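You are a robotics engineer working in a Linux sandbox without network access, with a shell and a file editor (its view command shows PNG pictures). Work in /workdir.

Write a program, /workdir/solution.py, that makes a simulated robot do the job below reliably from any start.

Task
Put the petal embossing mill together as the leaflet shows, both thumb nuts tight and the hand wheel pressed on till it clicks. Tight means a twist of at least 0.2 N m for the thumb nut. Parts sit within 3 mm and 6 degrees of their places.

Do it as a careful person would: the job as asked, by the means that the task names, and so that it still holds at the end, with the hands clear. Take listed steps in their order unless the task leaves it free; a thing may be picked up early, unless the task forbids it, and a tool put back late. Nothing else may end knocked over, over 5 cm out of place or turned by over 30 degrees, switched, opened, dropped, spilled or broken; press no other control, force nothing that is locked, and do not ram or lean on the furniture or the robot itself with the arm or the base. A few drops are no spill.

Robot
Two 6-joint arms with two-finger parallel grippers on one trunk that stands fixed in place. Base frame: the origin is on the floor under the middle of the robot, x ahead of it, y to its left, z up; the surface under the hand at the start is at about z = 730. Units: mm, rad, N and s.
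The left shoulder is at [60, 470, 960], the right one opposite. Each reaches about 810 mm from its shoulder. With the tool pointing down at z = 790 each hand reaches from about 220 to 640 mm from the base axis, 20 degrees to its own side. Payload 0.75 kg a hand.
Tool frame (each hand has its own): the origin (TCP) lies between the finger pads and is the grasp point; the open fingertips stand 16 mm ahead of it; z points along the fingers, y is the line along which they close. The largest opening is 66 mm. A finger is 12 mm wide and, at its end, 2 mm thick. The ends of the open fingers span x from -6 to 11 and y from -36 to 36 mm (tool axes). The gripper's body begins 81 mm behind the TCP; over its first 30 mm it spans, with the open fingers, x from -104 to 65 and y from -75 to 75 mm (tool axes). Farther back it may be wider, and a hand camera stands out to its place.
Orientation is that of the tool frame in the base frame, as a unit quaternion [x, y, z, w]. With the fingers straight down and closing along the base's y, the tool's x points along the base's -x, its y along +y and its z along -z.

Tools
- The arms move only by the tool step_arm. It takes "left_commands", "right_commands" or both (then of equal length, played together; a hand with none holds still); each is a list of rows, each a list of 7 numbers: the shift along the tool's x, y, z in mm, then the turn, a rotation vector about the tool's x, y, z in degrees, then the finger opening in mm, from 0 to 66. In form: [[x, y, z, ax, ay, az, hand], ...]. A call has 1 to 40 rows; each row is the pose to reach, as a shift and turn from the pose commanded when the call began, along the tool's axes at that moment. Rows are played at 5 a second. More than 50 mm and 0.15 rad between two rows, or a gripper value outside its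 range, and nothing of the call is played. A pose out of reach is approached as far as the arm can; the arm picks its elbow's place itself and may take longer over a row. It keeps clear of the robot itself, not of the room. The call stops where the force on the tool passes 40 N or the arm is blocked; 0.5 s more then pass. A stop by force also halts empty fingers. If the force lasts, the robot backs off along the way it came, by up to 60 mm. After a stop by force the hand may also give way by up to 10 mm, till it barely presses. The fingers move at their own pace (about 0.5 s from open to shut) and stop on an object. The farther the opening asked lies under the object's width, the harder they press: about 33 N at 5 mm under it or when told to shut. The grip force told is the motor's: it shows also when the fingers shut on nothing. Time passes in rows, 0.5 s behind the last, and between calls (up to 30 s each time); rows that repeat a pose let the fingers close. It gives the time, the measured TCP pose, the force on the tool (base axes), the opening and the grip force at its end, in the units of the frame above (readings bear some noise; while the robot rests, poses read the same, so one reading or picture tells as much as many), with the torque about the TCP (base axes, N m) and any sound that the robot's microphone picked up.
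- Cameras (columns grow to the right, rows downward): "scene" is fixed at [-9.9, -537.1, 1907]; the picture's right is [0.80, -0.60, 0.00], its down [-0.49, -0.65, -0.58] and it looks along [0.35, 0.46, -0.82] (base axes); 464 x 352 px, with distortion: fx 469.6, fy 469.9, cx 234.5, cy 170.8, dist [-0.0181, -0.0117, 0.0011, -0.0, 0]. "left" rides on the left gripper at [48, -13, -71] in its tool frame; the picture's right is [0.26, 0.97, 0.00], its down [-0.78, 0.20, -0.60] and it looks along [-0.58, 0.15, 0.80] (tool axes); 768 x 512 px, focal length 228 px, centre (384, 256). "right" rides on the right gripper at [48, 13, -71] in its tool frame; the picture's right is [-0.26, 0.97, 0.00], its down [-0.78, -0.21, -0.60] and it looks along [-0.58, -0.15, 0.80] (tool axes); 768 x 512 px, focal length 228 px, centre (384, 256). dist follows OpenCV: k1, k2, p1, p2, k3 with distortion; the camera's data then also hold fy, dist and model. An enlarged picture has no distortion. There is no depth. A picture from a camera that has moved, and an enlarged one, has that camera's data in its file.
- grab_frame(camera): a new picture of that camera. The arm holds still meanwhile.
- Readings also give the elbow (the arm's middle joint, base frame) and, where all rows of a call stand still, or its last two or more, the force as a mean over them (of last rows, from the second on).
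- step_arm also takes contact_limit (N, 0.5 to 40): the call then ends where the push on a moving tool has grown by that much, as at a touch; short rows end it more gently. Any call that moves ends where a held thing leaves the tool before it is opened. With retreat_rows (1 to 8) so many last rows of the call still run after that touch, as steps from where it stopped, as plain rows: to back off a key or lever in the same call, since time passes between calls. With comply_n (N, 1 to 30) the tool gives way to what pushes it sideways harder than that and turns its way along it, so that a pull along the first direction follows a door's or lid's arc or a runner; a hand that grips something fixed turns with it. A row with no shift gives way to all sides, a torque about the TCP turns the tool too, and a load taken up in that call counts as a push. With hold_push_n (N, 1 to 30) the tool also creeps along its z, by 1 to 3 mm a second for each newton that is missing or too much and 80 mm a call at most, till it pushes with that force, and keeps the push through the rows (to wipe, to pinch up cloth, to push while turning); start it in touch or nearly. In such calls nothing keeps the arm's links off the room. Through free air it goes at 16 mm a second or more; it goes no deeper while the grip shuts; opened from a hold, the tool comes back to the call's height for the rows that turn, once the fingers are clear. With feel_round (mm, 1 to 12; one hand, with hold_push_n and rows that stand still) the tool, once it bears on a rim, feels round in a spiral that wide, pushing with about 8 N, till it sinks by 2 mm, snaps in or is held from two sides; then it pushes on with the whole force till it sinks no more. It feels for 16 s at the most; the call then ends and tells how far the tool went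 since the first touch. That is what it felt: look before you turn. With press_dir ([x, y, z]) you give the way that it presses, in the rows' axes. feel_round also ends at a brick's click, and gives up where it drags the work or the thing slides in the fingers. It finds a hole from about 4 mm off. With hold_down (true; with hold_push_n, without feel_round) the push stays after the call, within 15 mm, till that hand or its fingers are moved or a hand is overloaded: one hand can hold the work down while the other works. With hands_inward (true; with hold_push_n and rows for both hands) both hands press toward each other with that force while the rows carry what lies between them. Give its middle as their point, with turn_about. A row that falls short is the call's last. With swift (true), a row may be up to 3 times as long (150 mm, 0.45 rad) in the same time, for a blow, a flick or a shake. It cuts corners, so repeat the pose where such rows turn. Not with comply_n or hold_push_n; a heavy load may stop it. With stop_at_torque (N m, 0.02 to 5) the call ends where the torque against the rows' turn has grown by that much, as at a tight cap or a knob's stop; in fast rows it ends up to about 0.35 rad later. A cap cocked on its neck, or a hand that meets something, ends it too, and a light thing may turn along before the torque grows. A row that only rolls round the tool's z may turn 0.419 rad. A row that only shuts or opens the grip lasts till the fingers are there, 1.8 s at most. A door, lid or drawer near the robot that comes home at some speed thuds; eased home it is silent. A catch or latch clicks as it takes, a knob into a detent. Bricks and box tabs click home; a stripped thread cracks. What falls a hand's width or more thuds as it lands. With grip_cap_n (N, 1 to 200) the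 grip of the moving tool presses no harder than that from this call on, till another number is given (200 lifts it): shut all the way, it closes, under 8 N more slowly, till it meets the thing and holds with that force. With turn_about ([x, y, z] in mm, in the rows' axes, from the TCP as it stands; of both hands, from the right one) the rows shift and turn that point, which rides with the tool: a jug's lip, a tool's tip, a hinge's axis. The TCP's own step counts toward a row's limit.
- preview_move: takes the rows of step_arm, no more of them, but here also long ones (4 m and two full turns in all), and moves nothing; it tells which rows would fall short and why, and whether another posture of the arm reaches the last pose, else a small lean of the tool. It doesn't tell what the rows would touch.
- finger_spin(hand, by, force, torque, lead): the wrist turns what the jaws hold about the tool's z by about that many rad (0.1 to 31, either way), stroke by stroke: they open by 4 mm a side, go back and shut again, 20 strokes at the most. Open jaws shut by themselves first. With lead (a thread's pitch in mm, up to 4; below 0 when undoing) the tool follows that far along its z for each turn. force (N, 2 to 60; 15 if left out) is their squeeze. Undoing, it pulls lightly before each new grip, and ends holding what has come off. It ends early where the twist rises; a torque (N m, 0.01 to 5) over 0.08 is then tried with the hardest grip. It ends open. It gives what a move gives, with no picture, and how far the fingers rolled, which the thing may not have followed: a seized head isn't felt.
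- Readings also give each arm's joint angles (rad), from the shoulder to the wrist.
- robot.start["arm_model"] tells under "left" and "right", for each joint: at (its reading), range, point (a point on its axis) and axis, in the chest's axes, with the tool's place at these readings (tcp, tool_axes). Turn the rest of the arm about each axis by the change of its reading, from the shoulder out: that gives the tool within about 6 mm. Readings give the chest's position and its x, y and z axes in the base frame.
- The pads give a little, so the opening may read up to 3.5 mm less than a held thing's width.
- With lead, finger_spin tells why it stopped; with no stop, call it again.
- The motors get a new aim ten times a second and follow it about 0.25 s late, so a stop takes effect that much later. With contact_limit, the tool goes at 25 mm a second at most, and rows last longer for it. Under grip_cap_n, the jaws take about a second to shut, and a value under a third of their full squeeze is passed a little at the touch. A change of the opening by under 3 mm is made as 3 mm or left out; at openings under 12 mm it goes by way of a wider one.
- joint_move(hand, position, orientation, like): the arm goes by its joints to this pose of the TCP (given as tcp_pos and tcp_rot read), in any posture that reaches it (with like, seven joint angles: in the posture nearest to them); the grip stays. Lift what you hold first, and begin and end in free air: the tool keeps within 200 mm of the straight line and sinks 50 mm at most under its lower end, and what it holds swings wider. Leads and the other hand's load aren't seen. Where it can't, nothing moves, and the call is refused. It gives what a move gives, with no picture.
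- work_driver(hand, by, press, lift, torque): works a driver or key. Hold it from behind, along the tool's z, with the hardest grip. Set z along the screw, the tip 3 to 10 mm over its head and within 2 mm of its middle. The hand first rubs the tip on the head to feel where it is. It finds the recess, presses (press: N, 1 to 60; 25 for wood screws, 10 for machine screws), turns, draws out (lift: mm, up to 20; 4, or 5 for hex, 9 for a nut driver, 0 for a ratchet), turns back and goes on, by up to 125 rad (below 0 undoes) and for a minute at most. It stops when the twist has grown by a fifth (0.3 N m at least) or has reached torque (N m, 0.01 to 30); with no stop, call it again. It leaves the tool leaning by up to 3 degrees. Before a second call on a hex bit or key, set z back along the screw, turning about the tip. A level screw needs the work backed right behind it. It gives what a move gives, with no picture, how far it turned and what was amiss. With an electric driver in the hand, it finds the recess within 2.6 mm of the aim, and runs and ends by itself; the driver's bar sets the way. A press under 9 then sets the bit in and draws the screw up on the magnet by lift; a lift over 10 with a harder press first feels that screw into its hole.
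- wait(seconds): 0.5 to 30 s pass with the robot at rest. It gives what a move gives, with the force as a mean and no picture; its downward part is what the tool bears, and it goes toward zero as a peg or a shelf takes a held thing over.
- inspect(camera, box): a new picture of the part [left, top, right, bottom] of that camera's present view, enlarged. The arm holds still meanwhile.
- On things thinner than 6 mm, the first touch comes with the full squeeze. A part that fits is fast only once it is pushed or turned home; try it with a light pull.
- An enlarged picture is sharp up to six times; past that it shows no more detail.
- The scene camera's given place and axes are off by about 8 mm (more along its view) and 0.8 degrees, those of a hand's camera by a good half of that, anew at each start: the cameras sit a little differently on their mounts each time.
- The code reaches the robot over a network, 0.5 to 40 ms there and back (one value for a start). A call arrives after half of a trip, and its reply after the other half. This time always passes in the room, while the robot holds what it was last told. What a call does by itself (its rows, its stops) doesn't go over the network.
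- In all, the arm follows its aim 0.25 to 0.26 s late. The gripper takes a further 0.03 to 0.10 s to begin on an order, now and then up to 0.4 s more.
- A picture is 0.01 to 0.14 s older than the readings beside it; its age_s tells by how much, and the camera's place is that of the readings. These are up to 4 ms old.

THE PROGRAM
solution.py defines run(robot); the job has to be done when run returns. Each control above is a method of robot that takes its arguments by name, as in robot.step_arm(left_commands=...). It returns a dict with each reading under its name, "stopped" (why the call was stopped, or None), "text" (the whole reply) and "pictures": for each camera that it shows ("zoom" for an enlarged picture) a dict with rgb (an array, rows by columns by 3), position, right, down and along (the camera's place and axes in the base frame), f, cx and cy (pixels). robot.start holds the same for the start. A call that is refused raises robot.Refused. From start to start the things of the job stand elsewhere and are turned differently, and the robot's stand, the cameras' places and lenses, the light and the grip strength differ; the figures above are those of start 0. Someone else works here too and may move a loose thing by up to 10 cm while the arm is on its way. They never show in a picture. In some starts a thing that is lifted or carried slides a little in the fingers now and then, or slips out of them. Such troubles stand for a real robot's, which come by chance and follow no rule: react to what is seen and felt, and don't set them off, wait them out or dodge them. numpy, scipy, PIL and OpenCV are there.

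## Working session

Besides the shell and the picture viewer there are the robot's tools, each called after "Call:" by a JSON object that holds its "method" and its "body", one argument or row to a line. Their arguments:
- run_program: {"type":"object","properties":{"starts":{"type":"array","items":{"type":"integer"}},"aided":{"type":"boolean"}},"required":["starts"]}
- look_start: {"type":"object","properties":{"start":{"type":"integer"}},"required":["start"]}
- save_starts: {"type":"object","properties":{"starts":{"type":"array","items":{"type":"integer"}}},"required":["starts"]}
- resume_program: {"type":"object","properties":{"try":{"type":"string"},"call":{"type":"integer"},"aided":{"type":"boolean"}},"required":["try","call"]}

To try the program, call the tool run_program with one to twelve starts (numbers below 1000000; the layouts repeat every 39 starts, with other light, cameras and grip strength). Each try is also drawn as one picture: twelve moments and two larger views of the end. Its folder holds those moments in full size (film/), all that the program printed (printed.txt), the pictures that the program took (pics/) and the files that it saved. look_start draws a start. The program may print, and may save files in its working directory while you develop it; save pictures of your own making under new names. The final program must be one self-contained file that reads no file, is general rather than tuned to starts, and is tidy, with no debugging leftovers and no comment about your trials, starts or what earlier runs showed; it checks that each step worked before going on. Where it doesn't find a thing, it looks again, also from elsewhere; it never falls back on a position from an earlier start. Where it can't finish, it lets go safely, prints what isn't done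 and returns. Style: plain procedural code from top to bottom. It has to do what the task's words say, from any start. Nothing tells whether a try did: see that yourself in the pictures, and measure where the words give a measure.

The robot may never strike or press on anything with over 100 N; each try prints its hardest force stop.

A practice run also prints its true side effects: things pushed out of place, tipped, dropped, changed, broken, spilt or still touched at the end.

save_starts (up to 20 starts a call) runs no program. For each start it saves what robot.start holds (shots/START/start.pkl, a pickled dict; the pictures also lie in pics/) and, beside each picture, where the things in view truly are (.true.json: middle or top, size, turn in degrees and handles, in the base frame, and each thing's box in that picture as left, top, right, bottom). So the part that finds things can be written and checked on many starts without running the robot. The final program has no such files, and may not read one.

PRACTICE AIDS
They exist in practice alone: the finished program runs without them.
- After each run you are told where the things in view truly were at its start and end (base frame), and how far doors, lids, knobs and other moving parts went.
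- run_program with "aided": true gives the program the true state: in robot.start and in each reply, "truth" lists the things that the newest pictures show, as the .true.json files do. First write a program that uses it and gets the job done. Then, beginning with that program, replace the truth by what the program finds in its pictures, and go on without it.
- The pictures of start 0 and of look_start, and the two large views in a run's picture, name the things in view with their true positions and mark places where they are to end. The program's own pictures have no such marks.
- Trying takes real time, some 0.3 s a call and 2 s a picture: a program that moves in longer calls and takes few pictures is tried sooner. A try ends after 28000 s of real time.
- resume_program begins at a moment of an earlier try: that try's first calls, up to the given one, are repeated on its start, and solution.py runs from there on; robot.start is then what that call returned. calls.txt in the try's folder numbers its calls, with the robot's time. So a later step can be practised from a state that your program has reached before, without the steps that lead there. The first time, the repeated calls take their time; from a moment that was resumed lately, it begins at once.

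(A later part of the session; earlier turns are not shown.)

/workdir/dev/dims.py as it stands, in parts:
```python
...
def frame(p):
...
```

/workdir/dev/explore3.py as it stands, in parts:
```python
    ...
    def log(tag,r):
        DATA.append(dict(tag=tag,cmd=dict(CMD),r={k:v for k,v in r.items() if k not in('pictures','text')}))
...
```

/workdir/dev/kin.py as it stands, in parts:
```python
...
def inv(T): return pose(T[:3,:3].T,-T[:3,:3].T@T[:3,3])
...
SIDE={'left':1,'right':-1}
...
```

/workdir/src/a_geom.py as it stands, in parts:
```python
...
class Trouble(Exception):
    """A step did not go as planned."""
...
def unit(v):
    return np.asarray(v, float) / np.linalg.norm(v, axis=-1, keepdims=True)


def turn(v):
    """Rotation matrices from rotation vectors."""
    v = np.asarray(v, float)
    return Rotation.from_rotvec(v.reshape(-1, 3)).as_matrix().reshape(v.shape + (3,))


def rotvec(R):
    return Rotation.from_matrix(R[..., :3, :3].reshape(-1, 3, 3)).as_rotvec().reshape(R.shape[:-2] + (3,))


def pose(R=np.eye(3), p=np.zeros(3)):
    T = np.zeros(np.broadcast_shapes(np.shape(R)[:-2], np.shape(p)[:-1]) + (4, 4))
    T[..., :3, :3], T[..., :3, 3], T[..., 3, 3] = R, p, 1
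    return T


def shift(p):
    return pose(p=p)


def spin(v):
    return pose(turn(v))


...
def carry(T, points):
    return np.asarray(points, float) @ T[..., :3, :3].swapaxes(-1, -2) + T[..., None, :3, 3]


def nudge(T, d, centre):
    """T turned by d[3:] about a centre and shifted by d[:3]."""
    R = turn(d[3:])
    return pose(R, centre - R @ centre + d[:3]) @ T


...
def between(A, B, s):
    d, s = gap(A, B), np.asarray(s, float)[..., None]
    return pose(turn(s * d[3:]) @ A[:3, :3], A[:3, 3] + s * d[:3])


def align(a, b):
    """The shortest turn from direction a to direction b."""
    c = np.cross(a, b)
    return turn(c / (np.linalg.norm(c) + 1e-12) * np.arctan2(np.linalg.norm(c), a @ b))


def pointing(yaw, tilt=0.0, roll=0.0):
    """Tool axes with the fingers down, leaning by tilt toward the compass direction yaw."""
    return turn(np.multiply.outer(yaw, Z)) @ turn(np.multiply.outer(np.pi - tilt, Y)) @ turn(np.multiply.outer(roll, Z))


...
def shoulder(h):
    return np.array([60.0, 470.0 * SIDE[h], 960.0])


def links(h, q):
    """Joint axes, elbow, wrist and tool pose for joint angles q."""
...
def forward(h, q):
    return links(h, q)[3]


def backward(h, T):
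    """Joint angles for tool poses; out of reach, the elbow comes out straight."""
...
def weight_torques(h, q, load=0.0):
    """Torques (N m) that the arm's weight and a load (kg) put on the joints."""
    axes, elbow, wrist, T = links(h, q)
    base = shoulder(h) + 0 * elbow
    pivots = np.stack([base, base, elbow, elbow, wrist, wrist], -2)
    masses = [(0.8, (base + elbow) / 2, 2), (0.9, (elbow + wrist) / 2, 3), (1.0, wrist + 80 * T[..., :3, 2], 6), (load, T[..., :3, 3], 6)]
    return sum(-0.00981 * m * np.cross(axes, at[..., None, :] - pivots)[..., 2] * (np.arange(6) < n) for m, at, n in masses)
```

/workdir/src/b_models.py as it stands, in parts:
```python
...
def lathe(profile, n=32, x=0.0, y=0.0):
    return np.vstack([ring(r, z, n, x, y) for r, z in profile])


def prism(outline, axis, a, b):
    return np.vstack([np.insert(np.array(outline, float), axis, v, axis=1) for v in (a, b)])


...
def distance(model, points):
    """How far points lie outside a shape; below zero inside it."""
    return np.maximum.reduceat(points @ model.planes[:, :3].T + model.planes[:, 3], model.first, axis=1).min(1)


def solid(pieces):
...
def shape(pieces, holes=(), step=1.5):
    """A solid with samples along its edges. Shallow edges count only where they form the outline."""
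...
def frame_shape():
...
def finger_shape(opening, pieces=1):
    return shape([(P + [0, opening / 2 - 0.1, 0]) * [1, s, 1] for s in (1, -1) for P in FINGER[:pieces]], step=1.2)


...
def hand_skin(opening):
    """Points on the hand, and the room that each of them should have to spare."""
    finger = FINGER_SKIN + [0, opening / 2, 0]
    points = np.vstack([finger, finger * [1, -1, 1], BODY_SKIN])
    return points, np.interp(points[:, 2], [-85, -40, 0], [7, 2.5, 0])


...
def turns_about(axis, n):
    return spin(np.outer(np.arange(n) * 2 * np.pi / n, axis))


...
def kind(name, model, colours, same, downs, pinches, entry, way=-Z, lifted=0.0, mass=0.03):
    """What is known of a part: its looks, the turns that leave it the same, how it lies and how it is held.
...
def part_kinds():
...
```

```bash
cd /workdir; cat > src/c_vision.py <<'E'


# ---------------------------------------------------------------- fitting shapes to pictures

def view(picture, camera):
    smooth = cv2.GaussianBlur(np.sqrt(picture['rgb'].astype(np.float32) + 8) * 16, (0, 0), 0.8)
    return Record(rgb=picture['rgb'], smooth=smooth, size=np.array(smooth.shape[1::-1]), f=picture['f'],
                  c=np.array([picture['cx'], picture['cy']]) - 0.5, camera=camera, eye=camera[:3, 3], maps={})


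def project(V, points):
    x = (points - V.eye) @ V.camera[:3, :3]
    return V.f * x[:, :2] / np.maximum(x[:, 2:], 1) + V.c, x


def on_plane(V, pixels, z):
    """Where the rays through pixels meet a level plane."""
    rays = np.c_[(np.reshape(pixels, (-1, 2)) - V.c) / V.f, np.ones(np.size(pixels) // 2)] @ V.camera[:3, :3].T
    return V.eye + rays * (z - V.eye[2]) / np.minimum(rays[:, 2:], -1e-3)


def hidden(model, T, eye, points, grow):
    """Which points a shape hides from the eye."""
    eye, points = carry(inv(T), [eye])[0], carry(inv(T), points)
    rays = unit(points - eye)
    near = np.flatnonzero(np.linalg.norm(np.cross(rays, model.centre - eye), axis=1) < model.radius + 3)
    normals, offsets = model.planes[:, :3], model.planes[:, 3] - grow
    a, b = points[near] @ normals.T + offsets, normals @ eye + offsets
    t = a / (a - b + 1e-9)
    enter = np.maximum.reduceat(np.where(a > 0, np.where(b > 0, 2, t), 0), model.first, axis=1)
    leave = np.minimum.reduceat(np.where((b > 0) & (a <= 0), t, 1), model.first, axis=1)
    result = np.zeros(len(points), bool)
    result[near] = (enter < leave).any(1)
    return result


def visible(V, model, T, others, most=1200):
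    """The edge samples of a shape that should show in a view. others lists the (shape, pose) that may hide them."""
    to_eye = carry(inv(T), [V.eye])[0] - model.at
    a, b = (to_eye * model.n1).sum(1), (to_eye * model.n2).sum(1)
    points = carry(T, model.at)
    pixels, x = project(V, points)
    i = np.flatnonzero(np.where(model.shallow, a * b < 0, np.maximum(a, b) > 0) & (x[:, 2] > 15)
                       & (pixels > 3).all(1) & (pixels < V.size - 4).all(1))
    i = i[::len(i) // most + 1]
    for other, U, grow in [(model, T, -0.05)] + [(m, U, 0.7) for m, U in others]:
        i = i[~hidden(other, U, V.eye, points[i], grow)]
    return i


def traces(V, model, T, i):
    """Edge samples in space and in the picture, with their normals and lengths there."""
    points = carry(T, model.at[i])
    pixels, x = project(V, points)
    along = project(V, points + 0.1 * model.tangent[i] @ T[:3, :3].T)[0] - pixels
    length = np.linalg.norm(along, axis=1) + 1e-9
    return points, x, pixels, along[:, ::-1] * [-1, 1] / length[:, None], 10 * length * model.length[i]


def edges_across(V, pixels, normals, reach):
    """Offsets and strengths of the picture's edges along each normal."""
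    s = np.arange(-reach - 1, reach + 2)
    grids = [(pixels + k * normals[:, ::-1] * [1, -1])[:, None] + s[:, None] * normals[:, None] for k in (-1.5, 0, 1.5)]
    profile = sum(cv2.remap(V.smooth, g.astype(np.float32), None, cv2.INTER_LINEAR, borderMode=cv2.BORDER_REPLICATE) for g in grids) / 3
    slope = np.linalg.norm(profile[:, 2:] - profile[:, :-2], axis=2) / 2
    before, here, after = slope[:, :-2], slope[:, 1:-1], slope[:, 2:]
    peak = (here >= before) & (here > after)
    where = s[2:-2] + np.where(peak, 0.5 * (before - after) / np.minimum(before - 2 * here + after, -1e-6), 0)
    return where, peak * here ** 2 / (here ** 2 + 16) * np.clip(here - 1, 0, 1)


def belief(T, shifts, turns, axes=np.eye(3)):
    """A pose with its uncertainty: mm and degrees along the given axes."""
    weights = [axes * np.broadcast_to(sd, 3) ** -2.0 @ axes.T for sd in (np.array(shifts, float), np.array(turns) * DEG)]
    return Record(T=T, weight=np.block([[weights[0], np.zeros((3, 3))], [np.zeros((3, 3)), weights[1]]]))


def refine(views, model, T, prior, others, widths=(6, 4, 2.5, 1.5, 1.2)):
    """Pull a shape's edges onto those of the pictures. The score is the share of edges found."""
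    for width in widths:
        centre, rows = carry(T, [model.centre])[0], []
        for V in views:
            i = visible(V, model, T, others)
            if len(i) > 5:
                points, x, pixels, n, length = traces(V, model, T, i)
                g = (V.f / x[:, 2:] * np.c_[n, -(n * x[:, :2]).sum(1) / x[:, 2]]) @ V.camera[:3, :3].T
                rows.append((np.c_[g, np.cross(points - centre, g)], length, *edges_across(V, pixels, n, int(3 * width + 2))))
        if not rows:
            return Record(T=T, score=0.0, weight=prior.weight)
        J, length, where, strength = map(np.concatenate, zip(*rows))
        drift, d = gap(prior.T @ shift(model.centre), T @ shift(model.centre)), np.zeros(6)
        for _ in range(6):
            match = strength * np.exp(-(where - (J @ d)[:, None]) ** 2 / (2 * width ** 2))
            total = match.sum(1)
            k = np.minimum(length, 8) / 8 * total / (total + 0.15) * 0.3 / width ** 2
            weight = J.T @ (k[:, None] * J) + prior.weight
            d = np.linalg.solve(weight, J.T @ (k * (match * where).sum(1) / (total + 1e-9)) - prior.weight @ drift)
        T = nudge(T, d, centre)
    return Record(T=T, score=float(match.max(1) @ length / length.sum()), weight=weight)


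def edge_maps(V, scale):
    """Edge strength for twelve directions, in a reduced picture."""
    if scale not in V.maps:
        small = cv2.resize(V.smooth, None, fx=1 / scale, fy=1 / scale, interpolation=cv2.INTER_AREA)
        gx, gy = cv2.Sobel(small, -1, 1, 0) / 8, cv2.Sobel(small, -1, 0, 1) / 8
        xx, yy, xy = (gx * gx).sum(2), (gy * gy).sum(2), (gx * gy).sum(2)
        angle, strength = np.arctan2(2 * xy, xx - yy), (xx + yy) / (xx + yy + 25)
        maps = [strength * np.maximum(np.cos(angle - k * np.pi / 6), 0) ** 2 for k in range(12)]
        V.maps[scale] = np.array([np.pad(cv2.GaussianBlur(m, (0, 0), 0.9), 1) for m in maps], np.float32)
    return V.maps[scale]


def sweep(V, model, poses, reach, others, keep=3):
    """Slide each pose over the picture by up to reach mm; gives the poses that match best."""
    found, scale = [], None
    for T in poses:
        i = visible(V, model, T, others, 350)
        if len(i) < 12:
            continue
        points, x, pixels, n, length = traces(V, model, T, i)
        middle = x.mean(0)
        scale = scale or int(np.clip(round(max(reach, 6) * V.f / middle[2] / 11), 1, 8))
        maps, steps = edge_maps(V, scale), min(int(reach * V.f / middle[2] / scale) + 1, 20)
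        s = np.arange(-steps, steps + 1)
        j = np.searchsorted(np.cumsum(length), np.linspace(0, length.sum(), 150, endpoint=False))
        direction = np.round(np.arctan2(n[j, 1], n[j, 0]) * 12 / np.pi).astype(int) % 12
        u, v = np.round((pixels[j] + 0.5) / scale + 0.5).astype(int).T[:, :, None, None]
        votes = maps[direction[:, None, None], np.clip(v + s[:, None], 0, maps.shape[1] - 1),
                     np.clip(u + s, 0, maps.shape[2] - 1)].mean(0)
        for row, column in np.argwhere((votes == cv2.dilate(votes, np.ones((5, 5)))) & (votes > 0.88 * votes.max()))[:3]:
            ray = unit(middle / middle[2] + np.array([s[column], s[row], 0]) * scale / V.f)
            found.append((votes[row, column], shift(V.camera[:3, :3] @ (ray * np.linalg.norm(middle) - middle)) @ T))
    return [T for _, T in sorted(found, key=lambda f: -f[0])[:keep]]


def silhouette(V, shapes, grow=0):
    mask = np.zeros(V.size[::-1], np.uint8)
    for model, T in shapes:
        for P in model.pieces:
            pixels, x = project(V, carry(T, P))
            if (x[:, 2] > 1).sum() > 2 and x[:, 2].min() > -25:
                cv2.fillConvexPoly(mask, cv2.convexHull(np.clip(pixels, -9000, 9000).round().astype(np.int32)), 1)
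    return (cv2.dilate(mask, np.ones((2 * grow + 1,) * 2)) if grow else mask) > 0


def chroma(rgb):
    light = np.log(cv2.GaussianBlur(rgb.astype(np.float32), (0, 0), 0.8) + 6)
    return np.dstack([light[..., 0] - light[..., 1], light[..., 2] - light[..., 1], light.max(2)])


def board_tint(rgb, otherwise):
    tint = chroma(rgb)[::3, ::3]
    purple = (tint[..., 1] > 0.08) & (np.abs(tint[..., 0] - 0.15) < 0.25) & (tint[..., 2] > 4)
    return np.median(tint[purple], 0) if purple.mean() > 0.03 else otherwise


def colours(V):
    """Masks of the colours that matter, judged against the purple of the board."""
    if 'colours' not in V.maps:
        red, blue, light = np.moveaxis(chroma(V.rgb) - board_tint(V.rgb, V.tint), 2, 0)
        grey = (red + 0.2 * blue < -0.075) & (red > -0.3) & (blue < -0.16) & (blue > -0.55)
        gold = (red < 0.45) & ((blue < -1.02) | ((blue < -0.7) & (red < 0)))
        V.maps['colours'] = dict(
            teal=red < -0.35, red=(red > 0.45) & (blue > -0.9), gold=gold, pale=grey & (light > -0.45),
            dark=(light < -0.5) & (np.abs(red + 0.05) < 0.2) & (blue > -0.5) & (grey | (light < -0.8)),
            wood=(blue < -0.42) & (red > 0.03) & (red < 0.45) & ~gold, board=(blue > -0.13) & (np.abs(red) < 0.15) & (light > -0.8))
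    return V.maps['colours']


def coverage(V, model, T, names, others):
    """How much of a shape's outline has its colours, how much of a rim round it has them too, and how much is in view."""
    whole = silhouette(V, [(model, T)])
    depth = np.linalg.norm(carry(T, [model.centre])[0] - V.eye)
    clear = ~silhouette(V, [(m, U) for m, U in others if np.linalg.norm(carry(U, [m.centre])[0] - V.eye) < depth + 10], 2)
    mask = np.any([colours(V)[n] for n in names], 0)
    rim = cv2.dilate(whole.astype(np.uint8), np.ones((2 * int(3 * V.f / depth) + 3,) * 2)).astype(bool) & ~whole & clear
    inside = whole & clear
    return mask[inside].sum() / (inside.sum() + 1), mask[rim].sum() / (rim.sum() + 1), inside.sum() / (whole.sum() + 1)
E
cat > src/d_motion.py <<'E'


# ---------------------------------------------------------------- what the robot knows

W = Record()
TABLE_Z, BOARD_THICKNESS, WIDE_OPEN = 730.0, 9.0, 66.0
STAND = solid([box(-300, 182, -640, 640, 780, 836)] + [lathe([(85, 836), (70, 1000)], 8, 60, 470 * s) for s in (1, -1)])


def camera_pose(h, q, offsets):
    return forward(h, q + offsets[:6]) @ pose(turn(offsets[9:]), offsets[6:9]) @ W.arms[h].mount


def offsets_of(h, state=None):
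    """The calibration of an arm: six joint offsets, then the shift and turn of its hand."""
    return (W.state if state is None else state)[:12] if h == 'left' else (W.state if state is None else state)[12:24]


def frame_pose(state=None):
    state = W.state if state is None else state
    return pose(turn(state[27] * Z), state[24:27])


def tool_pose(h, q=None):
    offsets = offsets_of(h)
    return forward(h, (W.arms[h].q if q is None else q) + offsets[:6]) @ pose(turn(offsets[9:]), offsets[6:9])


def joints_for(h, T):
    offsets = offsets_of(h)
    return backward(h, T @ inv(pose(turn(offsets[9:]), offsets[6:9]))) - offsets[:6]


def in_reach(q):
    return ((q > JOINT_LOW) & (q < JOINT_HIGH)).all(-1)


def seated_shapes():
    return [(t.kind.model, frame_pose() @ t.seat) for t in W.things if t.seat is not None]


def loose_shapes(skip=None):
    return [(t.kind.model, t.T) for t in W.things if t.seat is None and t is not skip and not any(t is a.held for a in W.arms.values())]


def mill_shapes():
    return [(W.frame, frame_pose())] + seated_shapes() if W.frame_known else []


def obstacles(skip=None):
    return W.fixed + W.holders + mill_shapes() + loose_shapes(skip)


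def clearance(points, spare, shapes, far=25.0):
    """For each row of points, the least room to the shapes, up to far."""
    room = np.full(len(points), far)
    spare = np.broadcast_to(spare, points.shape[1])
    row_low, row_high = points.min(1), points.max(1)
    for model, T in shapes:
        corners = carry(T, box(*np.c_[model.low, model.high].ravel()))
        low, high = corners.min(0) - far, corners.max(0) + far
        rows = np.flatnonzero(((row_high > low) & (row_low < high)).all(1))
        r, c = np.nonzero(((points[rows] > low) & (points[rows] < high)).all(2))
        for k in range(0, len(r), 20000):
            i, j = rows[r[k:k + 20000]], c[k:k + 20000]
            np.minimum.at(room, i, distance(model, carry(inv(T), points[i, j])) - spare[j])
    return room


def hand_room(h, q, opening, shapes):
    """The room that hand and forearm have in the postures q."""
    points, spare = hand_skin(opening)
    _, elbow, wrist, _ = links(h, q + offsets_of(h)[:6])
    forearm = wrist[:, None] + np.linspace(0, 0.5, 5)[:, None] * (elbow - wrist)[:, None] - 38 * Z
    return clearance(np.concatenate([carry(tool_pose(h, q), points), forearm], 1), np.r_[spare, np.full(5, 15)], shapes)


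def free_room(h, q, opening):
    """The room that the hand has together with what it holds."""
    arm, shapes = W.arms[h], obstacles()
    room = hand_room(h, q, opening, shapes)
    if arm.held:
        room = np.minimum(room, clearance(carry(tool_pose(h, q) @ arm.grip, arm.held.kind.model.skin), 0, shapes))
    return room


# ---------------------------------------------------------------- moving

DROOP = np.array([0, -0.145, -0.085, -0.5, -0.3, 0]) * DEG
FRICTION = np.array([0.13, 0.66, 0.58, 0.22, 0.3, 0.13]) * DEG
FRICTION_BY_LOAD = np.array([0, 0.057, 0, 0, 0, 0]) * DEG


def take_in(reply):
    """Note the readings of a reply. The coarse joint angles are sharpened by the tool's position."""
    for h, arm in W.arms.items():
        q = np.delete(reply[h + '_joint angles'], 2)
        axes, elbow, wrist, T = links(h, q)
        J = np.cross(axes, T[:3, 3] - np.array([shoulder(h), shoulder(h), elbow, elbow, wrist, wrist])).T
        arm.q = q + J.T @ np.linalg.solve(J @ J.T + 350 ** 2 * np.eye(3), reply[h + '_tcp_pos'] - T[:3, 3])
        arm.opening, arm.force = reply[h + '_opening'], np.array(reply[h + '_ft_force'])
    W.reply = reply #D
    return reply


def lead(h, q, way):
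    """How far the aim must lie from q for the soft joints to stop there when they come from the given sides."""
    arm = W.arms[h]
    torques = weight_torques(h, q, arm.held.kind.mass if arm.held else 0.0)
    return DROOP * torques + way * (FRICTION + FRICTION_BY_LOAD * np.abs(torques)) + np.where(way > 0, *arm.trim)


def anchor(h):
    """Give the arm a known aim where it stands."""
    arm = W.arms[h]
    aim = arm.q + (lead(h, arm.q, np.ones(6)) + lead(h, arm.q, -np.ones(6))) / 2
    T = forward(h, aim)
    arm.aim = aim
    try:
        take_in(W.robot.joint_move(hand=h, position=T[:3, 3].tolist(), like=np.insert(aim, 2, 0).tolist(),
                                   orientation=Rotation.from_matrix(T[:3, :3]).as_quat().tolist()))
    except W.robot.Refused as refusal:
        log('anchor refused', refusal) #D
        arm.trim[:] = 0


def drive(h, path, free=True, **options):
    """Take the arm through the postures of path, one a row, making up for droop and friction.

    In free air the miss at the end improves that allowance.
    """
    arm = W.arms[h]
    aims, last, moved = [arm.aim], arm.q, np.zeros(6, bool)
    for q in path:
        going = np.abs(q - last) > 0.02 * DEG
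        arm.way, last, moved = np.where(going, np.sign(q - last), arm.way), np.where(going, q, last), moved | going
        aim = np.where(moved, last + lead(h, last, arm.way), arm.aim)
        step = gap(forward(h, aims[-1]), forward(h, aim))
        n = int(max(np.linalg.norm(step[:3]) / 46, np.linalg.norm(step[3:]) / 0.14)) + 1
        aims += list(np.linspace(aims[-1], aim, n + 1)[1:])
    for k in range(1, len(aims), 40):
        steps = inv(forward(h, arm.aim)) @ forward(h, np.array(aims[k:k + 40]))
        rows = np.c_[steps[:, :3, 3], rotvec(steps) / DEG, np.full(len(steps), arm.fingers)]
        reply = take_in(W.robot.step_arm(**{h + '_commands': rows.tolist()}, **options))
        arm.aim = aims[k:k + 40][-1]
        if reply['stopped']:
            log('stopped', reply['text']) #D
            anchor(h)
            raise Trouble(f'the {h} arm was stopped: {reply["stopped"]}')
    if free:
        miss = np.clip(last - arm.q, -0.5 * DEG, 0.5 * DEG)
        arm.trim += 0.8 * miss * moved * np.array([arm.way > 0, arm.way < 0])
    return reply


def path_length(h, q):
    T = forward(h, q)
    turns = np.linalg.norm(rotvec(inv(T[:-1]) @ T[1:]), axis=1)
    steps = np.max([np.linalg.norm(np.diff(T[:, :3, 3], axis=0), axis=1), 270 * turns, 200 * np.abs(np.diff(q, axis=0)).max(1)], 0)
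    return np.r_[0, np.cumsum(steps)]


def follow(h, q, speed, **options):
    """Go along a finely spaced path at up to speed mm a row, starting and ending gently."""
    s, marks = path_length(h, q), [0.0]
    while marks[-1] < s[-1]:
        marks.append(marks[-1] + min(speed, 1.2 + 1.5 * marks[-1], 8 + 0.8 * (s[-1] - marks[-1])))
    marks = s[-1] * (1 - np.array(marks[-2::-1] or [0]) / (marks[-1] + 1e-9))
    return drive(h, np.array([np.interp(marks, s, joint) for joint in q.T]).T, **options)


def glide(h, T, speed=14, **options):
    """Move the tool along a straight line."""
    q = joints_for(h, between(tool_pose(h), T, np.linspace(0, 1, 15)))
    if not ((q > JOINT_LOW - 0.13) & (q < JOINT_HIGH + 0.11))[1:].all() or np.abs(np.diff(q, axis=0)).max() > 0.5:
        raise Trouble(f'the {h} arm cannot reach there')
    return follow(h, q, speed, **options)


def settle(h, T, within=0.4, loose=np.zeros(3)):
    """Correct the tool's pose until it is within so many mm of T; along loose it may be farther off."""
    for _ in range(4):
        miss = gap(tool_pose(h), T)
        log('   settle', miss[:3], miss[3:] / DEG, level=2) #D
        along = miss[:3] @ loose
        if np.linalg.norm(miss[:3] - along * loose) < within and abs(along) < 1.5 and np.linalg.norm(miss[3:]) < 0.008 * within + 0.002:
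            break
        drive(h, [joints_for(h, T)])


def set_fingers(h, opening, **options):
    W.arms[h].fingers = float(np.clip(opening, 0, WIDE_OPEN))
    return drive(h, [W.arms[h].q] * 2, free=False, **options)


def route(h, goal):
    """A path to the posture goal that keeps clear of everything known, lifted no higher than need be."""
    start, opening = W.arms[h].q, max(W.arms[h].opening, W.arms[h].fingers)

    def lifted(q, height):
        raised = np.clip(joints_for(h, shift(height * Z) @ tool_pose(h, q)), JOINT_LOW, JOINT_HIGH)
        return raised if np.abs(raised - q).max() < 1.2 else q - [0, height / 500, 0, 0, 0, 0]

    heights = (0, 35, 80, 140, 220)
    ways = [[start, lifted(start, a), lifted((start + goal) / 2, m), lifted(goal, b), goal]
            for a in heights for b in heights for m in {(a + b) / 2, max(a, b) + 70}]
    paths = [np.vstack([np.linspace(p, q, int(np.abs(q - p).max() / 0.03) + 1, endpoint=False) for p, q in zip(w, w[1:])] + [goal])
             for w in ways]
    ends, best = free_room(h, np.array([start, goal]), opening), (-np.inf, None)
    for path, s in sorted(((p, path_length(h, p)) for p in paths), key=lambda c: c[1][-1]):
        need = np.minimum(18, np.minimum(ends[0] + 0.15 * s, ends[1] + 0.15 * (s[-1] - s)) - 1.5)
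        margin = (free_room(h, path, opening) - need).min()
        if margin > best[0]:
            best = margin, path
        if margin > 0:
            break
    if best[0] < -5:
        raise Trouble(f'the {h} arm has no free way')
    return best[1]


def home(h):
    return joints_for(h, pose(pointing(0.0, 0.2), [370, 500 * SIDE[h], 1010]))


def travel(h, goal, alone=True):
    """Take the arm to a posture. The other arm gets out of the way first, unless it has work there."""
    other = W.arms[h].other
    if alone and np.abs(W.arms[other].q - home(other)).max() > 0.2:
        follow(other, route(other, home(other)), 40)
    if np.abs(goal - W.arms[h].q).max() > 0.003:
        follow(h, route(h, goal), 30 if W.arms[h].held else 40)
E
```

```text
(no output)
```

```bash
cd /workdir; cat > src/e_world.py <<'E'


# ---------------------------------------------------------------- looking

BLOB_AREAS = {'rubber roller': (600, 3300), 'hand wheel': (700, 3300), 'brass roller': (700, 3300), 'bridge plate': (2500, 11000),
              'feed table': (700, 5000), 'thumb nut': (90, 800), 'pressure block': (100, 1200), 'bearing block': (170, 1800)}


def place_view(V):
    V.camera = camera_pose(V.hand, V.q, offsets_of(V.hand))
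    V.eye, V.tool = V.camera[:3, 3], tool_pose(V.hand, V.q)
    V.own = [(V.gripper, V.tool), (STAND, np.eye(4))]
    return V


def hand_view(h, picture):
    arm = W.arms[h]
    V = view(picture, np.eye(4))
    fingers = [(P + [0, arm.opening / 2, 0]) * [1, s, 1] for s in (1, -1) for P in FINGER]
    V.hand, V.q, V.tint, V.gripper = h, arm.q, arm.tint, solid(fingers + BODY[:1])
    keep(V) #D
    return place_view(V)


def look(h, centre=None, radius=0.0):
    """A picture by the hand's camera: the whole of it, or enlarged round a place."""
    arm = W.arms[h]
    if centre is not None:
        x = carry(inv(camera_pose(h, arm.q, offsets_of(h))), [centre])[0]
        depth = max(x[2], 20)
        half = np.array([1.5, 1]) * np.clip(arm.focal * radius * np.linalg.norm(x) / depth ** 2, 43, 256)
        middle = np.clip(arm.focal * x[:2] / depth + [384, 256], half, [768, 512] - half)
        if half[1] < 220:
            corners = np.r_[middle - half, middle + half].round().astype(int).tolist()
            return hand_view(h, take_in(W.robot.inspect(camera=h, box=corners))['pictures']['zoom'])
    picture = take_in(W.robot.grab_frame(camera=h))['pictures'][h]
    arm.tint = board_tint(picture['rgb'], arm.tint)
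    return hand_view(h, picture)


def middle_of(model, T):
    return carry(T, [model.centre])[0]


def find_mount(h, picture):
    """Where the camera truly sits on the hand, from the edges of the fingers in its picture."""
    V, fingers = view(picture, CAMERA_MOUNT[h]), finger_shape(W.arms[h].opening)
    fingers.length = fingers.length * np.where(fingers.at[:, 2] > -36, 1, 1e-4)
    poses = [shift((CAMERA_MOUNT[h][:3, 3] - [4, 0, 0]) * s) for s in (-0.12, -0.06, 0, 0.06, 0.12)]
    fits = [refine([V], fingers, T, belief(np.eye(4), 5, 0.2), []) for T in sweep(V, fingers, poses, 12, [], 5)]
    best = max(fits, key=lambda f: f.score)
    log('mount', h, best.score, gap(np.eye(4), inv(best.T))[:3]) #D
    return inv(best.T) @ CAMERA_MOUNT[h] if best.score > 0.5 else None


def calibrate(V, fit):
    """Kalman update of the arm's offsets and the frame's place from a sighting of the frame."""
    centre = shift(W.frame.centre)
    sighted = inv(V.camera) @ fit.T @ centre
    noise = 4 * np.linalg.inv(fit.weight) + np.diag(np.repeat([0.5, 0.15 * DEG], 3) ** 2)
    steps = np.tile(np.repeat([1e-4, 1e-4, 0.02, 1e-4], 3), 2).tolist() + [0.02, 0.02, 0.02, 1e-4]

    def miss(state):
        return gap(frame_pose(state) @ centre, camera_pose(V.hand, V.q, offsets_of(V.hand, state)) @ sighted)

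    for drift in (0.15, 3, 60):
        spread, state = W.spread + np.diag(np.r_[np.zeros(24), drift, drift, 0, drift / 150] ** 2), W.state
        for _ in range(3):
            now = miss(state)
            J = np.array([(miss(state + d) - now) / d.sum() for d in np.diag(steps)]).T
            surprise, S = now + J @ (W.state - state), J @ spread @ J.T + noise
            gain = spread @ J.T @ np.linalg.inv(S)
            state = W.state - gain @ surprise
        oddness = surprise @ np.linalg.solve(S, surprise)
        log('  frame', V.hand, fit.score, surprise[:3], surprise[3:] / DEG, oddness, level=1) #D
        if oddness < 30:
            W.state, W.spread = state, spread - gain @ J @ spread
            return True
    return False


def covers(V, skip=None):
    """Everything that may hide something from a view."""
    arm = W.arms[V.hand]
    held = [(arm.held.kind.model, V.tool @ arm.grip)] if arm.held and arm.held is not skip else []
    return V.own + held + loose_shapes(skip)


def sight_frame(views, guesses=(), reach=25):
    """Find the frame in views from one posture and learn from it. Gives its pose as these views show it."""
    V, F = views[0], frame_pose()
    others = covers(V) + seated_shapes()
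    fits = [] if len(guesses) else [refine(views, W.frame, F, belief(F, 5, 1.5), others)]
    if not fits or fits[0].score < 0.5:
        guesses = guesses if len(guesses) else F @ spin(np.outer([-8, -4, 0, 4, 8], DEG * Z))
        fits += [refine(views, W.frame, T, belief(T, 20, 5), others, (12, 8, 5, 3, 2, 1.2)) for T in sweep(V, W.frame, guesses, reach, others, 5)]
    fit = max(fits, key=lambda f: f.score, default=None)
    if fit: show(V, W.frame, fit.T, others, f'frame {fit.score:.2f}') #D
    if fit is None or fit.score < 0.42:
        return None
    teal, _, in_view = coverage(V, W.frame, fit.T, ['teal'], others)
    sighted = inv(V.camera) @ fit.T
    if teal < 0.55 or in_view < 0.1 or not calibrate(V, fit):
        return None
    W.frame_known = True
    for U in views:
        place_view(U)
    return V.camera @ sighted


def blobs(V, mask, z, areas):
    """Middles and outlines of the patches of a mask whose size, were they at height z, is within areas."""
    mask = cv2.morphologyEx(mask.astype(np.uint8), cv2.MORPH_OPEN, np.ones((3, 3)))
    n, labels, stats, centres = cv2.connectedComponentsWithStats(cv2.morphologyEx(mask, cv2.MORPH_CLOSE, np.ones((3, 3))))
    found = []
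    for i in range(1, n):
        place = on_plane(V, centres[i], z)[0]
        x = project(V, place[None])[1][0]
        area = stats[i, 4] * x[2] ** 3 / V.f ** 2 / np.linalg.norm(x)
        if areas[0] < area < areas[1] and np.linalg.norm(x) < 650 and place[0] > 140:
            found.append((area, place, np.argwhere(labels == i)[:, ::-1]))
    return [f[1:] for f in sorted(found, key=lambda f: -f[0])]


def find_frame(V):
    """Search a whole picture for the frame."""
    for place, _ in blobs(V, colours(V)['teal'], TABLE_Z + 45, (4000, 45000))[:2]:
        guesses = shift(np.r_[place[:2], W.state[26]]) @ turns_about(Z, 60) @ shift([10, 0, 0])
        W.spread[[24, 25, 27], [24, 25, 27]] += [100 ** 2, 100 ** 2, 1]
        before = W.state.copy()
        others = covers(V) + seated_shapes()
        for T in sweep(V, W.frame, guesses, 45, others, 4):
            W.state = np.r_[before[:24], T[:2, 3], before[26], np.arctan2(T[1, 0], T[0, 0])]
            if sight_frame([V], [T], 8) is not None:
                return True
        W.state = before
    return False


def strain(q):
    """How awkward postures are."""
    limits = np.maximum(np.maximum(JOINT_LOW + 0.22 - q, q - JOINT_HIGH + 0.22), 0) / 0.22
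    return np.where(in_reach(q), 0.5 * (limits ** 2).sum(-1) + 0.1 * np.abs(q[..., 3]) + 0.05 * np.abs(q[..., 5]), np.inf)


def viewpoint(h, target, away, tried=()):
    """A posture that shows a place from above and clear of the fingers, unlike the postures tried."""
    arm = W.arms[h]
    grid = np.meshgrid(np.arange(12) * 30 * DEG, np.array([8, 22, 36, 50]) * DEG, np.arange(12) * 30 * DEG, [1, 1.3])
    yaw, tilt, roll, far = [g.ravel() for g in grid]
    R = pointing(yaw, tilt, roll)
    eyes = target - away * far[:, None] * R[..., 2]
    q = joints_for(h, pose(R @ align(unit([0, -0.4, 1]), Z), eyes) @ inv(arm.mount))
    cost = strain(q) + 1.2 * tilt + 2 * (far - 1) + 0.15 * np.abs(q - arm.q).sum(1)
    for other_hand, other in tried:
        eye = camera_pose(other_hand, other, offsets_of(other_hand))[:3, 3]
        cost += 1.5 * np.exp(-((unit(eyes - target) - unit(eye - target)) ** 2).sum(1) / 0.2)
        cost += (other_hand == h) * 0.8 * np.exp(-(q - other)[:, 5] ** 2)
    screens = [(STAND, np.eye(4))] + [s for s in mill_shapes()[:1] if np.linalg.norm(middle_of(*s) - target) > 60]
    for i in np.argsort(cost)[:min(150, np.isfinite(cost).sum())]:
        if not any(hidden(m, T, eyes[i], target[None], 8)[0] for m, T in screens) and free_room(h, q[i:i + 1], WIDE_OPEN)[0] > 24:
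            return q[i]
    return None


def go_and_see(target, away, tried, hands=None):
    """Bring a camera over a place, by the nearer arm if it can. Gives the hand."""
    for h in hands or sorted(SIDE, key=lambda h: np.linalg.norm(shoulder(h) - target)):
        q = viewpoint(h, target, away, tried)
        if q is not None:
            W.arms[h].fingers = W.arms[h].fingers if W.arms[h].held else WIDE_OPEN
            travel(h, q)
            tried.append((h, q))
            return h
    raise Trouble('a place is out of sight')


def floor_under(place):
    x = carry(inv(W.board), [place])[0]
    return W.board[2, 3] - BOARD_THICKNESS * (abs(x[0]) > BOARD.high[0] or abs(x[1]) > BOARD.high[1])


def likely_rest(kind, T):
    """What is to be believed of a part that seems to lie at T: if it is nearly level, it lies level."""
    ups = (kind.rests[:, None] @ kind.same)[..., 2, :3].reshape(-1, 3) @ T[:3, :3].T
    up, centre = ups[np.argmax(ups[:, 2])], middle_of(kind.model, T)
    if up[2] < np.cos(8.5 * DEG):
        return belief(T, 5, 5)
    level = nudge(T, np.r_[0, 0, 0, rotvec(align(up, Z))], centre)
    height = carry(level, kind.model.corners)[:, 2].min() - floor_under(centre)
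    if abs(height) > 3.5:
        return belief(level, [10, 10, 4], [2, 2, 20])
    return belief(shift(-height * Z) @ level, [10, 10, 0.8], [1, 1, 20])


def best_match(V, kind, poses, reach, others, sd=(6, 8), keep=4):
    """The best fit of a part that starts from any of the poses, judged by its edges and its colour."""
    best = Record(quality=0.0, score=0.0, T=poses[0])
    for T in sweep(V, kind.model, poses, reach, others, keep):
        fit = refine([V], kind.model, T, belief(T, *sd), others, (9, 6, 4, 2.5, 1.5))
        inside, rim, in_view = coverage(V, kind.model, fit.T, kind.colours, others)
        fit.quality = fit.score * min(1, inside / 0.7) * (1 - max(0, rim - 0.25)) * min(1, in_view / 0.45)
        fit.inside, fit.rim = inside, rim #D
        best = max(best, fit, key=lambda f: f.quality)
    return best


def identify(V, kind, place, skip=None):
    """The pose of a part of this kind near a place, however it lies, or None."""
    model, others = kind.model, covers(V, skip) + mill_shapes()
    lying = shift(np.r_[place[:2], floor_under(place) + kind.lifted / 2]) @ turns_about(Z, int(16 + 0.55 * model.radius))[:, None] @ kind.rests
    lying = lying.reshape(-1, 4, 4)
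    best = best_match(V, kind, lying, 7 + 0.2 * model.radius, others, keep=6)
    if best.quality < 0.68 and model.radius < 50:
        leaning = [nudge(T, np.r_[0, 0, 3, 23 * DEG * a], middle_of(model, T)) for T in lying for a in (X, Y, -X, -Y)]
        best = max(best, best_match(V, kind, leaning, 9, others, keep=6), key=lambda f: f.quality)
    show(V, model, best.T, others, f'{kind.name[:7]} {best.score:.2f} {best.quality:.2f}') #D
    if best.quality < 0.42:
        return None
    return refine([V], model, best.T, likely_rest(kind, best.T), others, (2.5, 1.5)).T


def note_holder(kind, T):
    """A part that lies above the board has its holder under it."""
    low, centre = carry(T, kind.model.corners)[:, 2].min(), middle_of(kind.model, T)
    if kind.lifted and low > W.board[2, 3] + 3 and not any(np.linalg.norm(U[:2, 3] - centre[:2]) < 30 for _, U in W.holders):
        top = centre[2] - 3 * (kind.name == 'bridge plate') - W.board[2, 3]
        half = [13, 0.62 * (kind.model.high - kind.model.centre)[1] + 5]
        yaw = np.arctan2(-T[0, 1], T[1, 1])
        W.holders.append((solid([box(-half[0], half[0], -half[1], half[1], 0, top)]), pose(turn(yaw * Z), np.r_[centre[:2], W.board[2, 3]])))


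def note_wood(V, unexplained):
    """Take wooden things on the board for obstacles."""
    top = W.board[2, 3]
    on_board = silhouette(V, [(solid([box(-155, 155, -395, 395, -1, 0)]), W.board)])
    for place, pixels in blobs(V, colours(V)['wood'] & unexplained & on_board, top + 12, (200, 2500)):
        steep = unit(V.eye - place)[2] > 0.75
        if steep and not any(np.linalg.norm(U[:2, 3] - place[:2]) < 60 for _, U in W.holders):
            low, high = [cv2.convexHull((on_plane(V, pixels, z) - place)[:, :2].astype(np.float32)) for z in (top, top + 20)]
            area, outline = cv2.intersectConvexConvex(low, high)
            if area > 60:
                W.holders.append((solid([prism(outline[:, 0], 2, 0, 24)]), shift(np.r_[place[:2], top])))
                log('holder at', place, area) #D


def missing(name):
    return sum(n == name for n, _ in SEATS) - sum(t.kind.name == name for t in W.things)


def scan(V):
    """Bring the list of loose parts up to date with a whole picture just taken."""
    for thing in [t for t in W.things if t.seat is None and not any(t is a.held for a in W.arms.values())]:
        pixel, x = project(V, middle_of(thing.kind.model, thing.T)[None])
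        if 30 < x[0, 2] < 450 and (pixel > 25).all() and (pixel < V.size - 25).all():
            inside, _, in_view = coverage(V, thing.kind.model, thing.T, thing.kind.colours, covers(V, thing) + mill_shapes())
            if in_view > 0.7 and inside < 0.2:
                log('gone', thing.kind.name, inside) #D
                W.things = [t for t in W.things if t is not thing]
    close_ups = []
    for name, areas in BLOB_AREAS.items():
        kind = W.kinds[name]
        unexplained = ~silhouette(V, covers(V) + mill_shapes(), 2)
        for place, pixels in blobs(V, colours(V)[kind.colours[0]] & unexplained, W.board[2, 3] + 15, areas):
            x = carry(inv(W.board), [place])[0]
            whole = (pixels > 1).all() and (pixels < V.size - 2).all()
            if missing(name) <= 0 or not whole or abs(x[0]) > 260 or abs(x[1]) > 560 or np.linalg.norm(place - V.eye) > 480:
                continue
            size = 1.35 * kind.model.radius + 10
            near = [U for U, p, r in close_ups if np.linalg.norm(p - place) < 10 and size <= r < 1.7 * size]
            U = near[0] if near else look(V.hand, place, size)
            close_ups.append((U, place, size))
            T = identify(U, kind, place)
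            if T is not None and all(np.linalg.norm(middle_of(*s) - middle_of(kind.model, T)) > 14 for s in loose_shapes()):
                W.things.append(Record(kind=kind, T=T, seat=None))
                note_holder(kind, T)
                log('found', name, middle_of(kind.model, T), 'up', T[2, :3], 'yaw', np.arctan2(T[1, 0], T[0, 0]) / DEG) #D
    note_wood(V, ~silhouette(V, covers(V) + mill_shapes(), 3))


BOARD = shape([box(-170, 170, -410, 410, -BOARD_THICKNESS, 0)], step=6)


def find_board(views):
    """Fit the board to the purple in the views; behind it the leaflet stands."""
    points = []
    for V in map(place_view, views):
        for _, pixels in blobs(V, colours(V)['board'], W.state[26], (15000, np.inf)):
            points.append(on_plane(V, pixels[::5], W.state[26])[:, :2])
    if not points:
        raise Trouble('the board is not to be seen')
    centre, size, angle = cv2.minAreaRect(np.vstack(points).astype(np.float32))
    yaw = ((angle + 90 * (size[0] > size[1]) + 90) % 180 - 90) * DEG
    T = pose(turn(yaw * Z), np.r_[centre, W.state[26]])
    W.board = refine(views, BOARD, T, belief(T, [30, 30, 0.1], [0.01, 0.01, 3]), [], (16, 10, 6, 3, 2)).T
    W.fixed = [(STAND, np.eye(4)), (BOARD, W.board), (solid([box(-600, 900, -1200, 1200, -90, -BOARD_THICKNESS)]), W.board)]
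    W.leaflet = [(solid([prism([[205, -9], [400, 270], [500, 270], [500, -9]], 1, -330, 330)]), W.board)]
    log('board', W.board[:3, 3], rotvec(W.board) / DEG, size) #D


def search(names, places=None):
    """Look over the board, from ever new sides, until no part of these kinds is missing."""
    tried = []
    grid = [(0, 270), (0, -270), (110, 0), (-130, 0), (130, 330), (130, -330), (-140, 330), (-140, -330), (130, 150), (130, -150)]
    targets = list(places or []) + list(carry(W.board, np.c_[grid, np.zeros(len(grid))]))
    for target in targets + targets:
        if all(missing(n) <= 0 for n in names):
            return True
        try:
            scan(look(go_and_see(target, 290, tried)))
        except Trouble as trouble:
            log('search:', trouble) #D
            continue
    return all(missing(n) <= 0 for n in names)


def survey():
    """Find the frame, calibrate both arms on it, then find the board and the parts."""
    tried, wide = [], []
    found = any(find_frame(hand_view(h, W.robot.start['pictures'][h])) for h in SIDE)
    for x, y in [(460, 110), (460, -110), (460, 330), (460, -330), (380, 0), (560, 0)]:
        found = found or find_frame(look(go_and_see(np.array([x, y, TABLE_Z]), 380, tried)))
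    if not found:
        raise Trouble('the frame is not to be seen')
    for h in ('right', 'left'):
        tried, sightings = [], 0
        while sightings < 3:
            if len(tried) > 7:
                raise Trouble(f'the {h} arm cannot be calibrated on the frame')
            centre = middle_of(W.frame, frame_pose())
            wide.append(look(go_and_see(centre, 270, tried, [h])))
            sightings += sight_frame([look(h, centre, 130), wide[-1]], reach=40) is not None or find_frame(place_view(wide[-1]))
    find_board(wide)
    scan(wide[-1])
    search(W.kinds)


def begin(robot):
    W.robot, W.frame, W.kinds, W.frame_known = robot, frame_shape(), part_kinds(), False
    W.things, W.holders, W.leaflet = [], [], []
    W.fixed = [(STAND, np.eye(4)), (solid([box(100, 1300, -1200, 1200, 600, TABLE_Z + 150)]), np.eye(4))]
    W.state = np.r_[np.zeros(24), 0, 0, TABLE_Z + BOARD_THICKNESS, 0]
    W.spread = np.diag(np.r_[np.tile(np.repeat([2.5 * DEG, 2.5 * DEG, 1.5, 0.4 * DEG], 3), 2), 1, 1, 1.5, 0.01] ** 2)
    W.arms = {h: Record(other=other, held=None, grip=None, fingers=WIDE_OPEN, way=np.zeros(6), trim=np.zeros((2, 6)))
              for h, other in (('left', 'right'), ('right', 'left'))}
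    take_in(robot.start)
    for h, arm in W.arms.items():
        picture = robot.start['pictures'][h]
        arm.focal, arm.tint = picture['f'], board_tint(picture['rgb'], np.array([0.12, 0.22, 4.8]))
        mount = find_mount(h, picture)
        arm.mount = CAMERA_MOUNT[h] if mount is None else mount
    for h in SIDE:
        anchor(h)
E
cat > src/y_debug.py <<'E'


import pickle, time, os
LOG, SHOWN, KEPT, T0, VERBOSE = [], [], [], time.time(), 0
def log(*a, level=0):
    np.set_printoptions(precision=2, suppress=True, linewidth=200)
    s = ' '.join(f'{x:.2f}' if isinstance(x, (float, np.floating)) else str(x) for x in a)
    t = getattr(W, 'reply', {}).get('time_s', 0)
    with open('log.txt', 'a') as f: f.write(f'[{t:6.1f} {time.time()-T0:5.0f}] {s}\n')
def keep(V):
    V.n = len(KEPT); KEPT.append(dict(n=V.n, hand=V.hand, q=V.q, f=V.f, c=V.c, opening=W.arms[V.hand].opening, state=W.state.copy(), tint=V.tint, t=W.reply.get('time_s')))
def show(V, model, T, others, text):
    im = (255 * (V.rgb[:, :, ::-1] / 255.) ** 0.75).astype(np.uint8).copy()
    for m, U, col in [(model, T, (0, 255, 255))] if not isinstance(model, list) else [(m, U, c) for (m, U), c in zip(model, [(0, 255, 255), (255, 0, 255), (0, 255, 0)])]:
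        oth = [o for o in others if o[0] is not m or np.abs(o[1] - U).max() > 10]
        for p in project(V, carry(U, m.at[visible(V, m, U, oth, 700)]))[0]:
            cv2.circle(im, tuple(np.round(p * 16).astype(int)), 14, col, -1, cv2.LINE_AA, 4)
    cv2.putText(im, f'{len(SHOWN)} v{getattr(V,"n",-1)} {text}', (5, 28), 0, 0.9, (0, 0, 0), 5); cv2.putText(im, f'{len(SHOWN)} v{getattr(V,"n",-1)} {text}', (5, 28), 0, 0.9, (0, 255, 255), 2)
    cv2.imwrite(f'show_{len(SHOWN):03d}.jpg', im, [1, 80]); SHOWN.append(text); log(f'  show {len(SHOWN)-1} v{getattr(V,"n",-1)}', text)
def dump(name='state.pkl'):
    d = {k: v for k, v in vars(W).items() if k not in ('robot', 'reply')}
    pickle.dump(dict(W=d, kept=KEPT), open(name, 'wb'))
E
cat > src/z_test1.py <<'E'


def run(robot):
    log('wall', time.time())
    try:
        begin(robot)
        survey()
        log('state', W.state[:6] / DEG, W.state[6:9], W.state[9:12] / DEG, W.state[12:18] / DEG, W.state[18:21], W.state[21:24] / DEG, W.state[24:27], W.state[27] / DEG)
        rng = np.random.default_rng(0)
        h = 'left'
        F = frame_pose()
        for tilt in (0.6,):
            T = pose(pointing(0.0, tilt), F[:3, 3] + [-20, 60, 190])
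            travel(h, joints_for(h, T))
            for k in range(5):
                log('target', k); settle(h, T, 0.3, Z)
                T = shift(np.r_[rng.normal(0, 2, 2), -4]) @ T
                glide(h, T)
    except Trouble as t:
        log('TROUBLE', t)
    finally:
        log('wall', time.time())
        dump()
E
cat > build.sh <<'E'
#!/bin/bash
# usage: build.sh z_file
cd /workdir/src; cat [a-h]_*.py y_debug.py $1 > ../solution.py; python -m py_compile ../solution.py && wc -l ../solution.py
E
chmod +x build.sh; ./build.sh z_test1.py
cat > /tmp/t.py <<'E'
import time,pickle,os,sys
src=open('/workdir/solution.py').read(); os.makedirs('/tmp/o',exist_ok=True); os.chdir('/tmp/o'); os.system('rm -f /tmp/o/*')
exec(src)
anchor=lambda h:None
for s in range(20):
    t=time.time()
    S=pickle.load(open(f'/workdir/shots/{s}/start.pkl','rb'))
    begin(Record(start=S)); t1=time.time()
    found = any(find_frame(hand_view(h, W.robot.start['pictures'][h])) for h in SIDE)
    print(s,found,W.state[24:27].round(0),round(W.state[27]/DEG),SHOWN[-1],round(t1-t,1),round(time.time()-t1,1))
E
python /tmp/t.py; grep mount /tmp/o/log.txt | head -40
```

```text
1187 ../solution.py
0 True [551.  34. 739.] -3 frame 0.71 1.5 0.3
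1 True [516.  85. 739.] 1 frame 0.68 1.3 0.3
2 True [407.  28. 739.] -2 frame 0.71 1.3 0.3
3 True [474.  19. 739.] 174 frame 0.42 1.3 0.3
4 True [414. 180. 739.] 1 frame 0.70 1.4 0.3
5 True [469.  26. 739.] 2 frame 0.59 1.3 0.3
6 True [467.  27. 739.] 1 frame 0.62 1.3 0.3
7 True [471.  30. 739.] 2 frame 0.72 1.3 0.3
8 True [410.  38. 739.] -1 frame 0.67 1.4 0.3
9 True [449.  14. 739.] -2 frame 0.71 1.4 0.3
10 True [399.  23. 739.] -2 frame 0.67 1.4 0.3
11 True [513. 117. 739.] -4 frame 0.70 1.4 0.3
12 True [385.  79. 739.] -5 frame 0.68 1.4 0.3
13 True [508.  29. 739.] 0 frame 0.66 1.4 0.3
14 True [517.  41. 739.] 0 frame 0.68 1.4 0.3
15 True [460.  28. 739.] 1 frame 0.62 1.4 0.3
16 True [421. 132. 739.] 2 frame 0.68 1.4 0.4
17 True [457.  23. 739.] -1 frame 0.75 1.4 0.3
18 True [508.  73. 739.] 0 frame 0.52 1.5 0.3
19 True [511. 190. 739.] 2 frame 0.76 1.6 0.3
[   0.0     1] mount left 0.90 [ 5.1   1.37 -9.49]
[   0.0     1] mount right 0.78 [ 1.4  -2.48  0.3 ]
[   0.0     3] mount left 0.89 [-1.71 -1.06  0.43]
[   0.0     3] mount right 0.81 [-5.73  1.03  5.89]
[   0.0     4] mount left 0.76 [ 6.11 -1.7  -1.33]
[   0.0     5] mount right 0.85 [ 4.18 -2.78  1.37]
[   0.0     6] mount left 0.89 [ 0.01  4.51 -0.75]
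[   0.0     6] mount right 0.86 [-1.43 -0.95  3.27]
[   0.0     8] mount left 0.84 [ 2.25  0.99 -0.86]
[   0.0     8] mount right 0.80 [1.94 1.28 0.48]
[   0.0     9] mount left 0.84 [ 0.88  3.42 -9.01]
[   0.0     9] mount right 0.83 [-3.17  0.06 -0.97]
[   0.0    11] mount left 0.82 [-2.69  0.26 -2.01]
[   0.0    11] mount right 0.84 [ 4.96  0.25 -0.26]
[   0.0    13] mount left 0.84 [-0.26  0.3   1.78]
[   0.0    13] mount right 0.87 [-1.94 -2.69 -5.68]
[   0.0    14] mount left 0.82 [-2.28 -0.95  5.08]
[   0.0    14] mount right 0.79 [ 0.4   1.46 -1.17]
[   0.0    16] mount left 0.89 [-0.64 -5.12 -5.33]
[   0.0    16] mount right 0.87 [-1.68 -1.99 -0.14]
[   0.0    18] mount left 0.90 [-8.34  0.08  0.79]
[   0.0    18] mount right 0.79 [-1.14 -0.35  6.38]
[   0.0    19] mount left 0.79 [-0.29  2.54 -0.52]
[   0.0    19] mount right 0.73 [ 5.47  4.6  -3.8 ]
[   0.0    21] mount left 0.79 [-1.16 -0.28  7.85]
[   0.0    21] mount right 0.76 [ 0.2  -2.92 -1.06]
[   0.0    23] mount left 0.82 [-1.72  3.61  2.07]
[   0.0    23] mount right 0.77 [-3.71  3.76  2.36]
[   0.0    24] mount left 0.89 [ 2.53  1.17 -2.04]
[   0.0    24] mount right 0.82 [ 3.37 -4.33  2.76]
[   0.0    26] mount left 0.83 [-1.58 -1.49  3.21]
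[   0.0    26] mount right 0.80 [-0.54 -0.87  0.08]
[   0.0    28] mount left 0.82 [ 2.63 -1.17  2.45]
[   0.0    28] mount right 0.83 [-2.82 -0.39 -2.84]
[   0.0    30] mount left 0.85 [  7.27   0.18 -10.26]
[   0.0    30] mount right 0.77 [-1.32  7.13 -2.78]
[   0.0    31] mount left 0.84 [ 2.16  0.52 -2.18]
[   0.0    31] mount right 0.82 [-4.1 -5.1  9.6]
[   0.0    33] mount left 0.82 [-1.18  2.54 -4.17]
[   0.0    33] mount right 0.86 [-3.71 -3.19 -1.7 ]
```

```bash
cd /workdir; python - <<'E'
s=open('src/e_world.py').read()
a=s.index('def find_frame(V):'); b=s.index('def strain(q):')
s=s[:a]+'''def find_frame(V):
    """Search a whole picture for the frame."""
    others = covers(V) + seated_shapes()
    for place, _ in blobs(V, colours(V)['teal'], TABLE_Z + 45, (4000, 45000))[:2]:
        guesses = shift(np.r_[place[:2], W.state[26]]) @ turns_about(Z, 60) @ shift([10, 0, 0])
        fits = [refine([V], W.frame, T, belief(T, 20, 5), others, (12, 8, 5, 3, 2, 1.2)) for T in sweep(V, W.frame, guesses, 45, others, 6)]
        fit = max(fits, key=lambda f: f.score, default=None)
        if fit and fit.score > 0.58 and coverage(V, W.frame, fit.T, ['teal'], others)[2] > 0.55:
            W.state[[24, 25, 27]] = fit.T[0, 3], fit.T[1, 3], np.arctan2(fit.T[1, 0], fit.T[0, 0])
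            W.spread[[24, 25, 27], [24, 25, 27]] += [100 ** 2, 100 ** 2, 1]
            if calibrate(V, fit):
                W.frame_known = True
                place_view(V)
                return True
    return False


'''+s[b:]
s=s.replace("    W.frame_known = True\n    for U in views:","    for U in views:")
open('src/e_world.py','w').write(s)
E
./build.sh z_test1.py
```

```text
1188 ../solution.py
```

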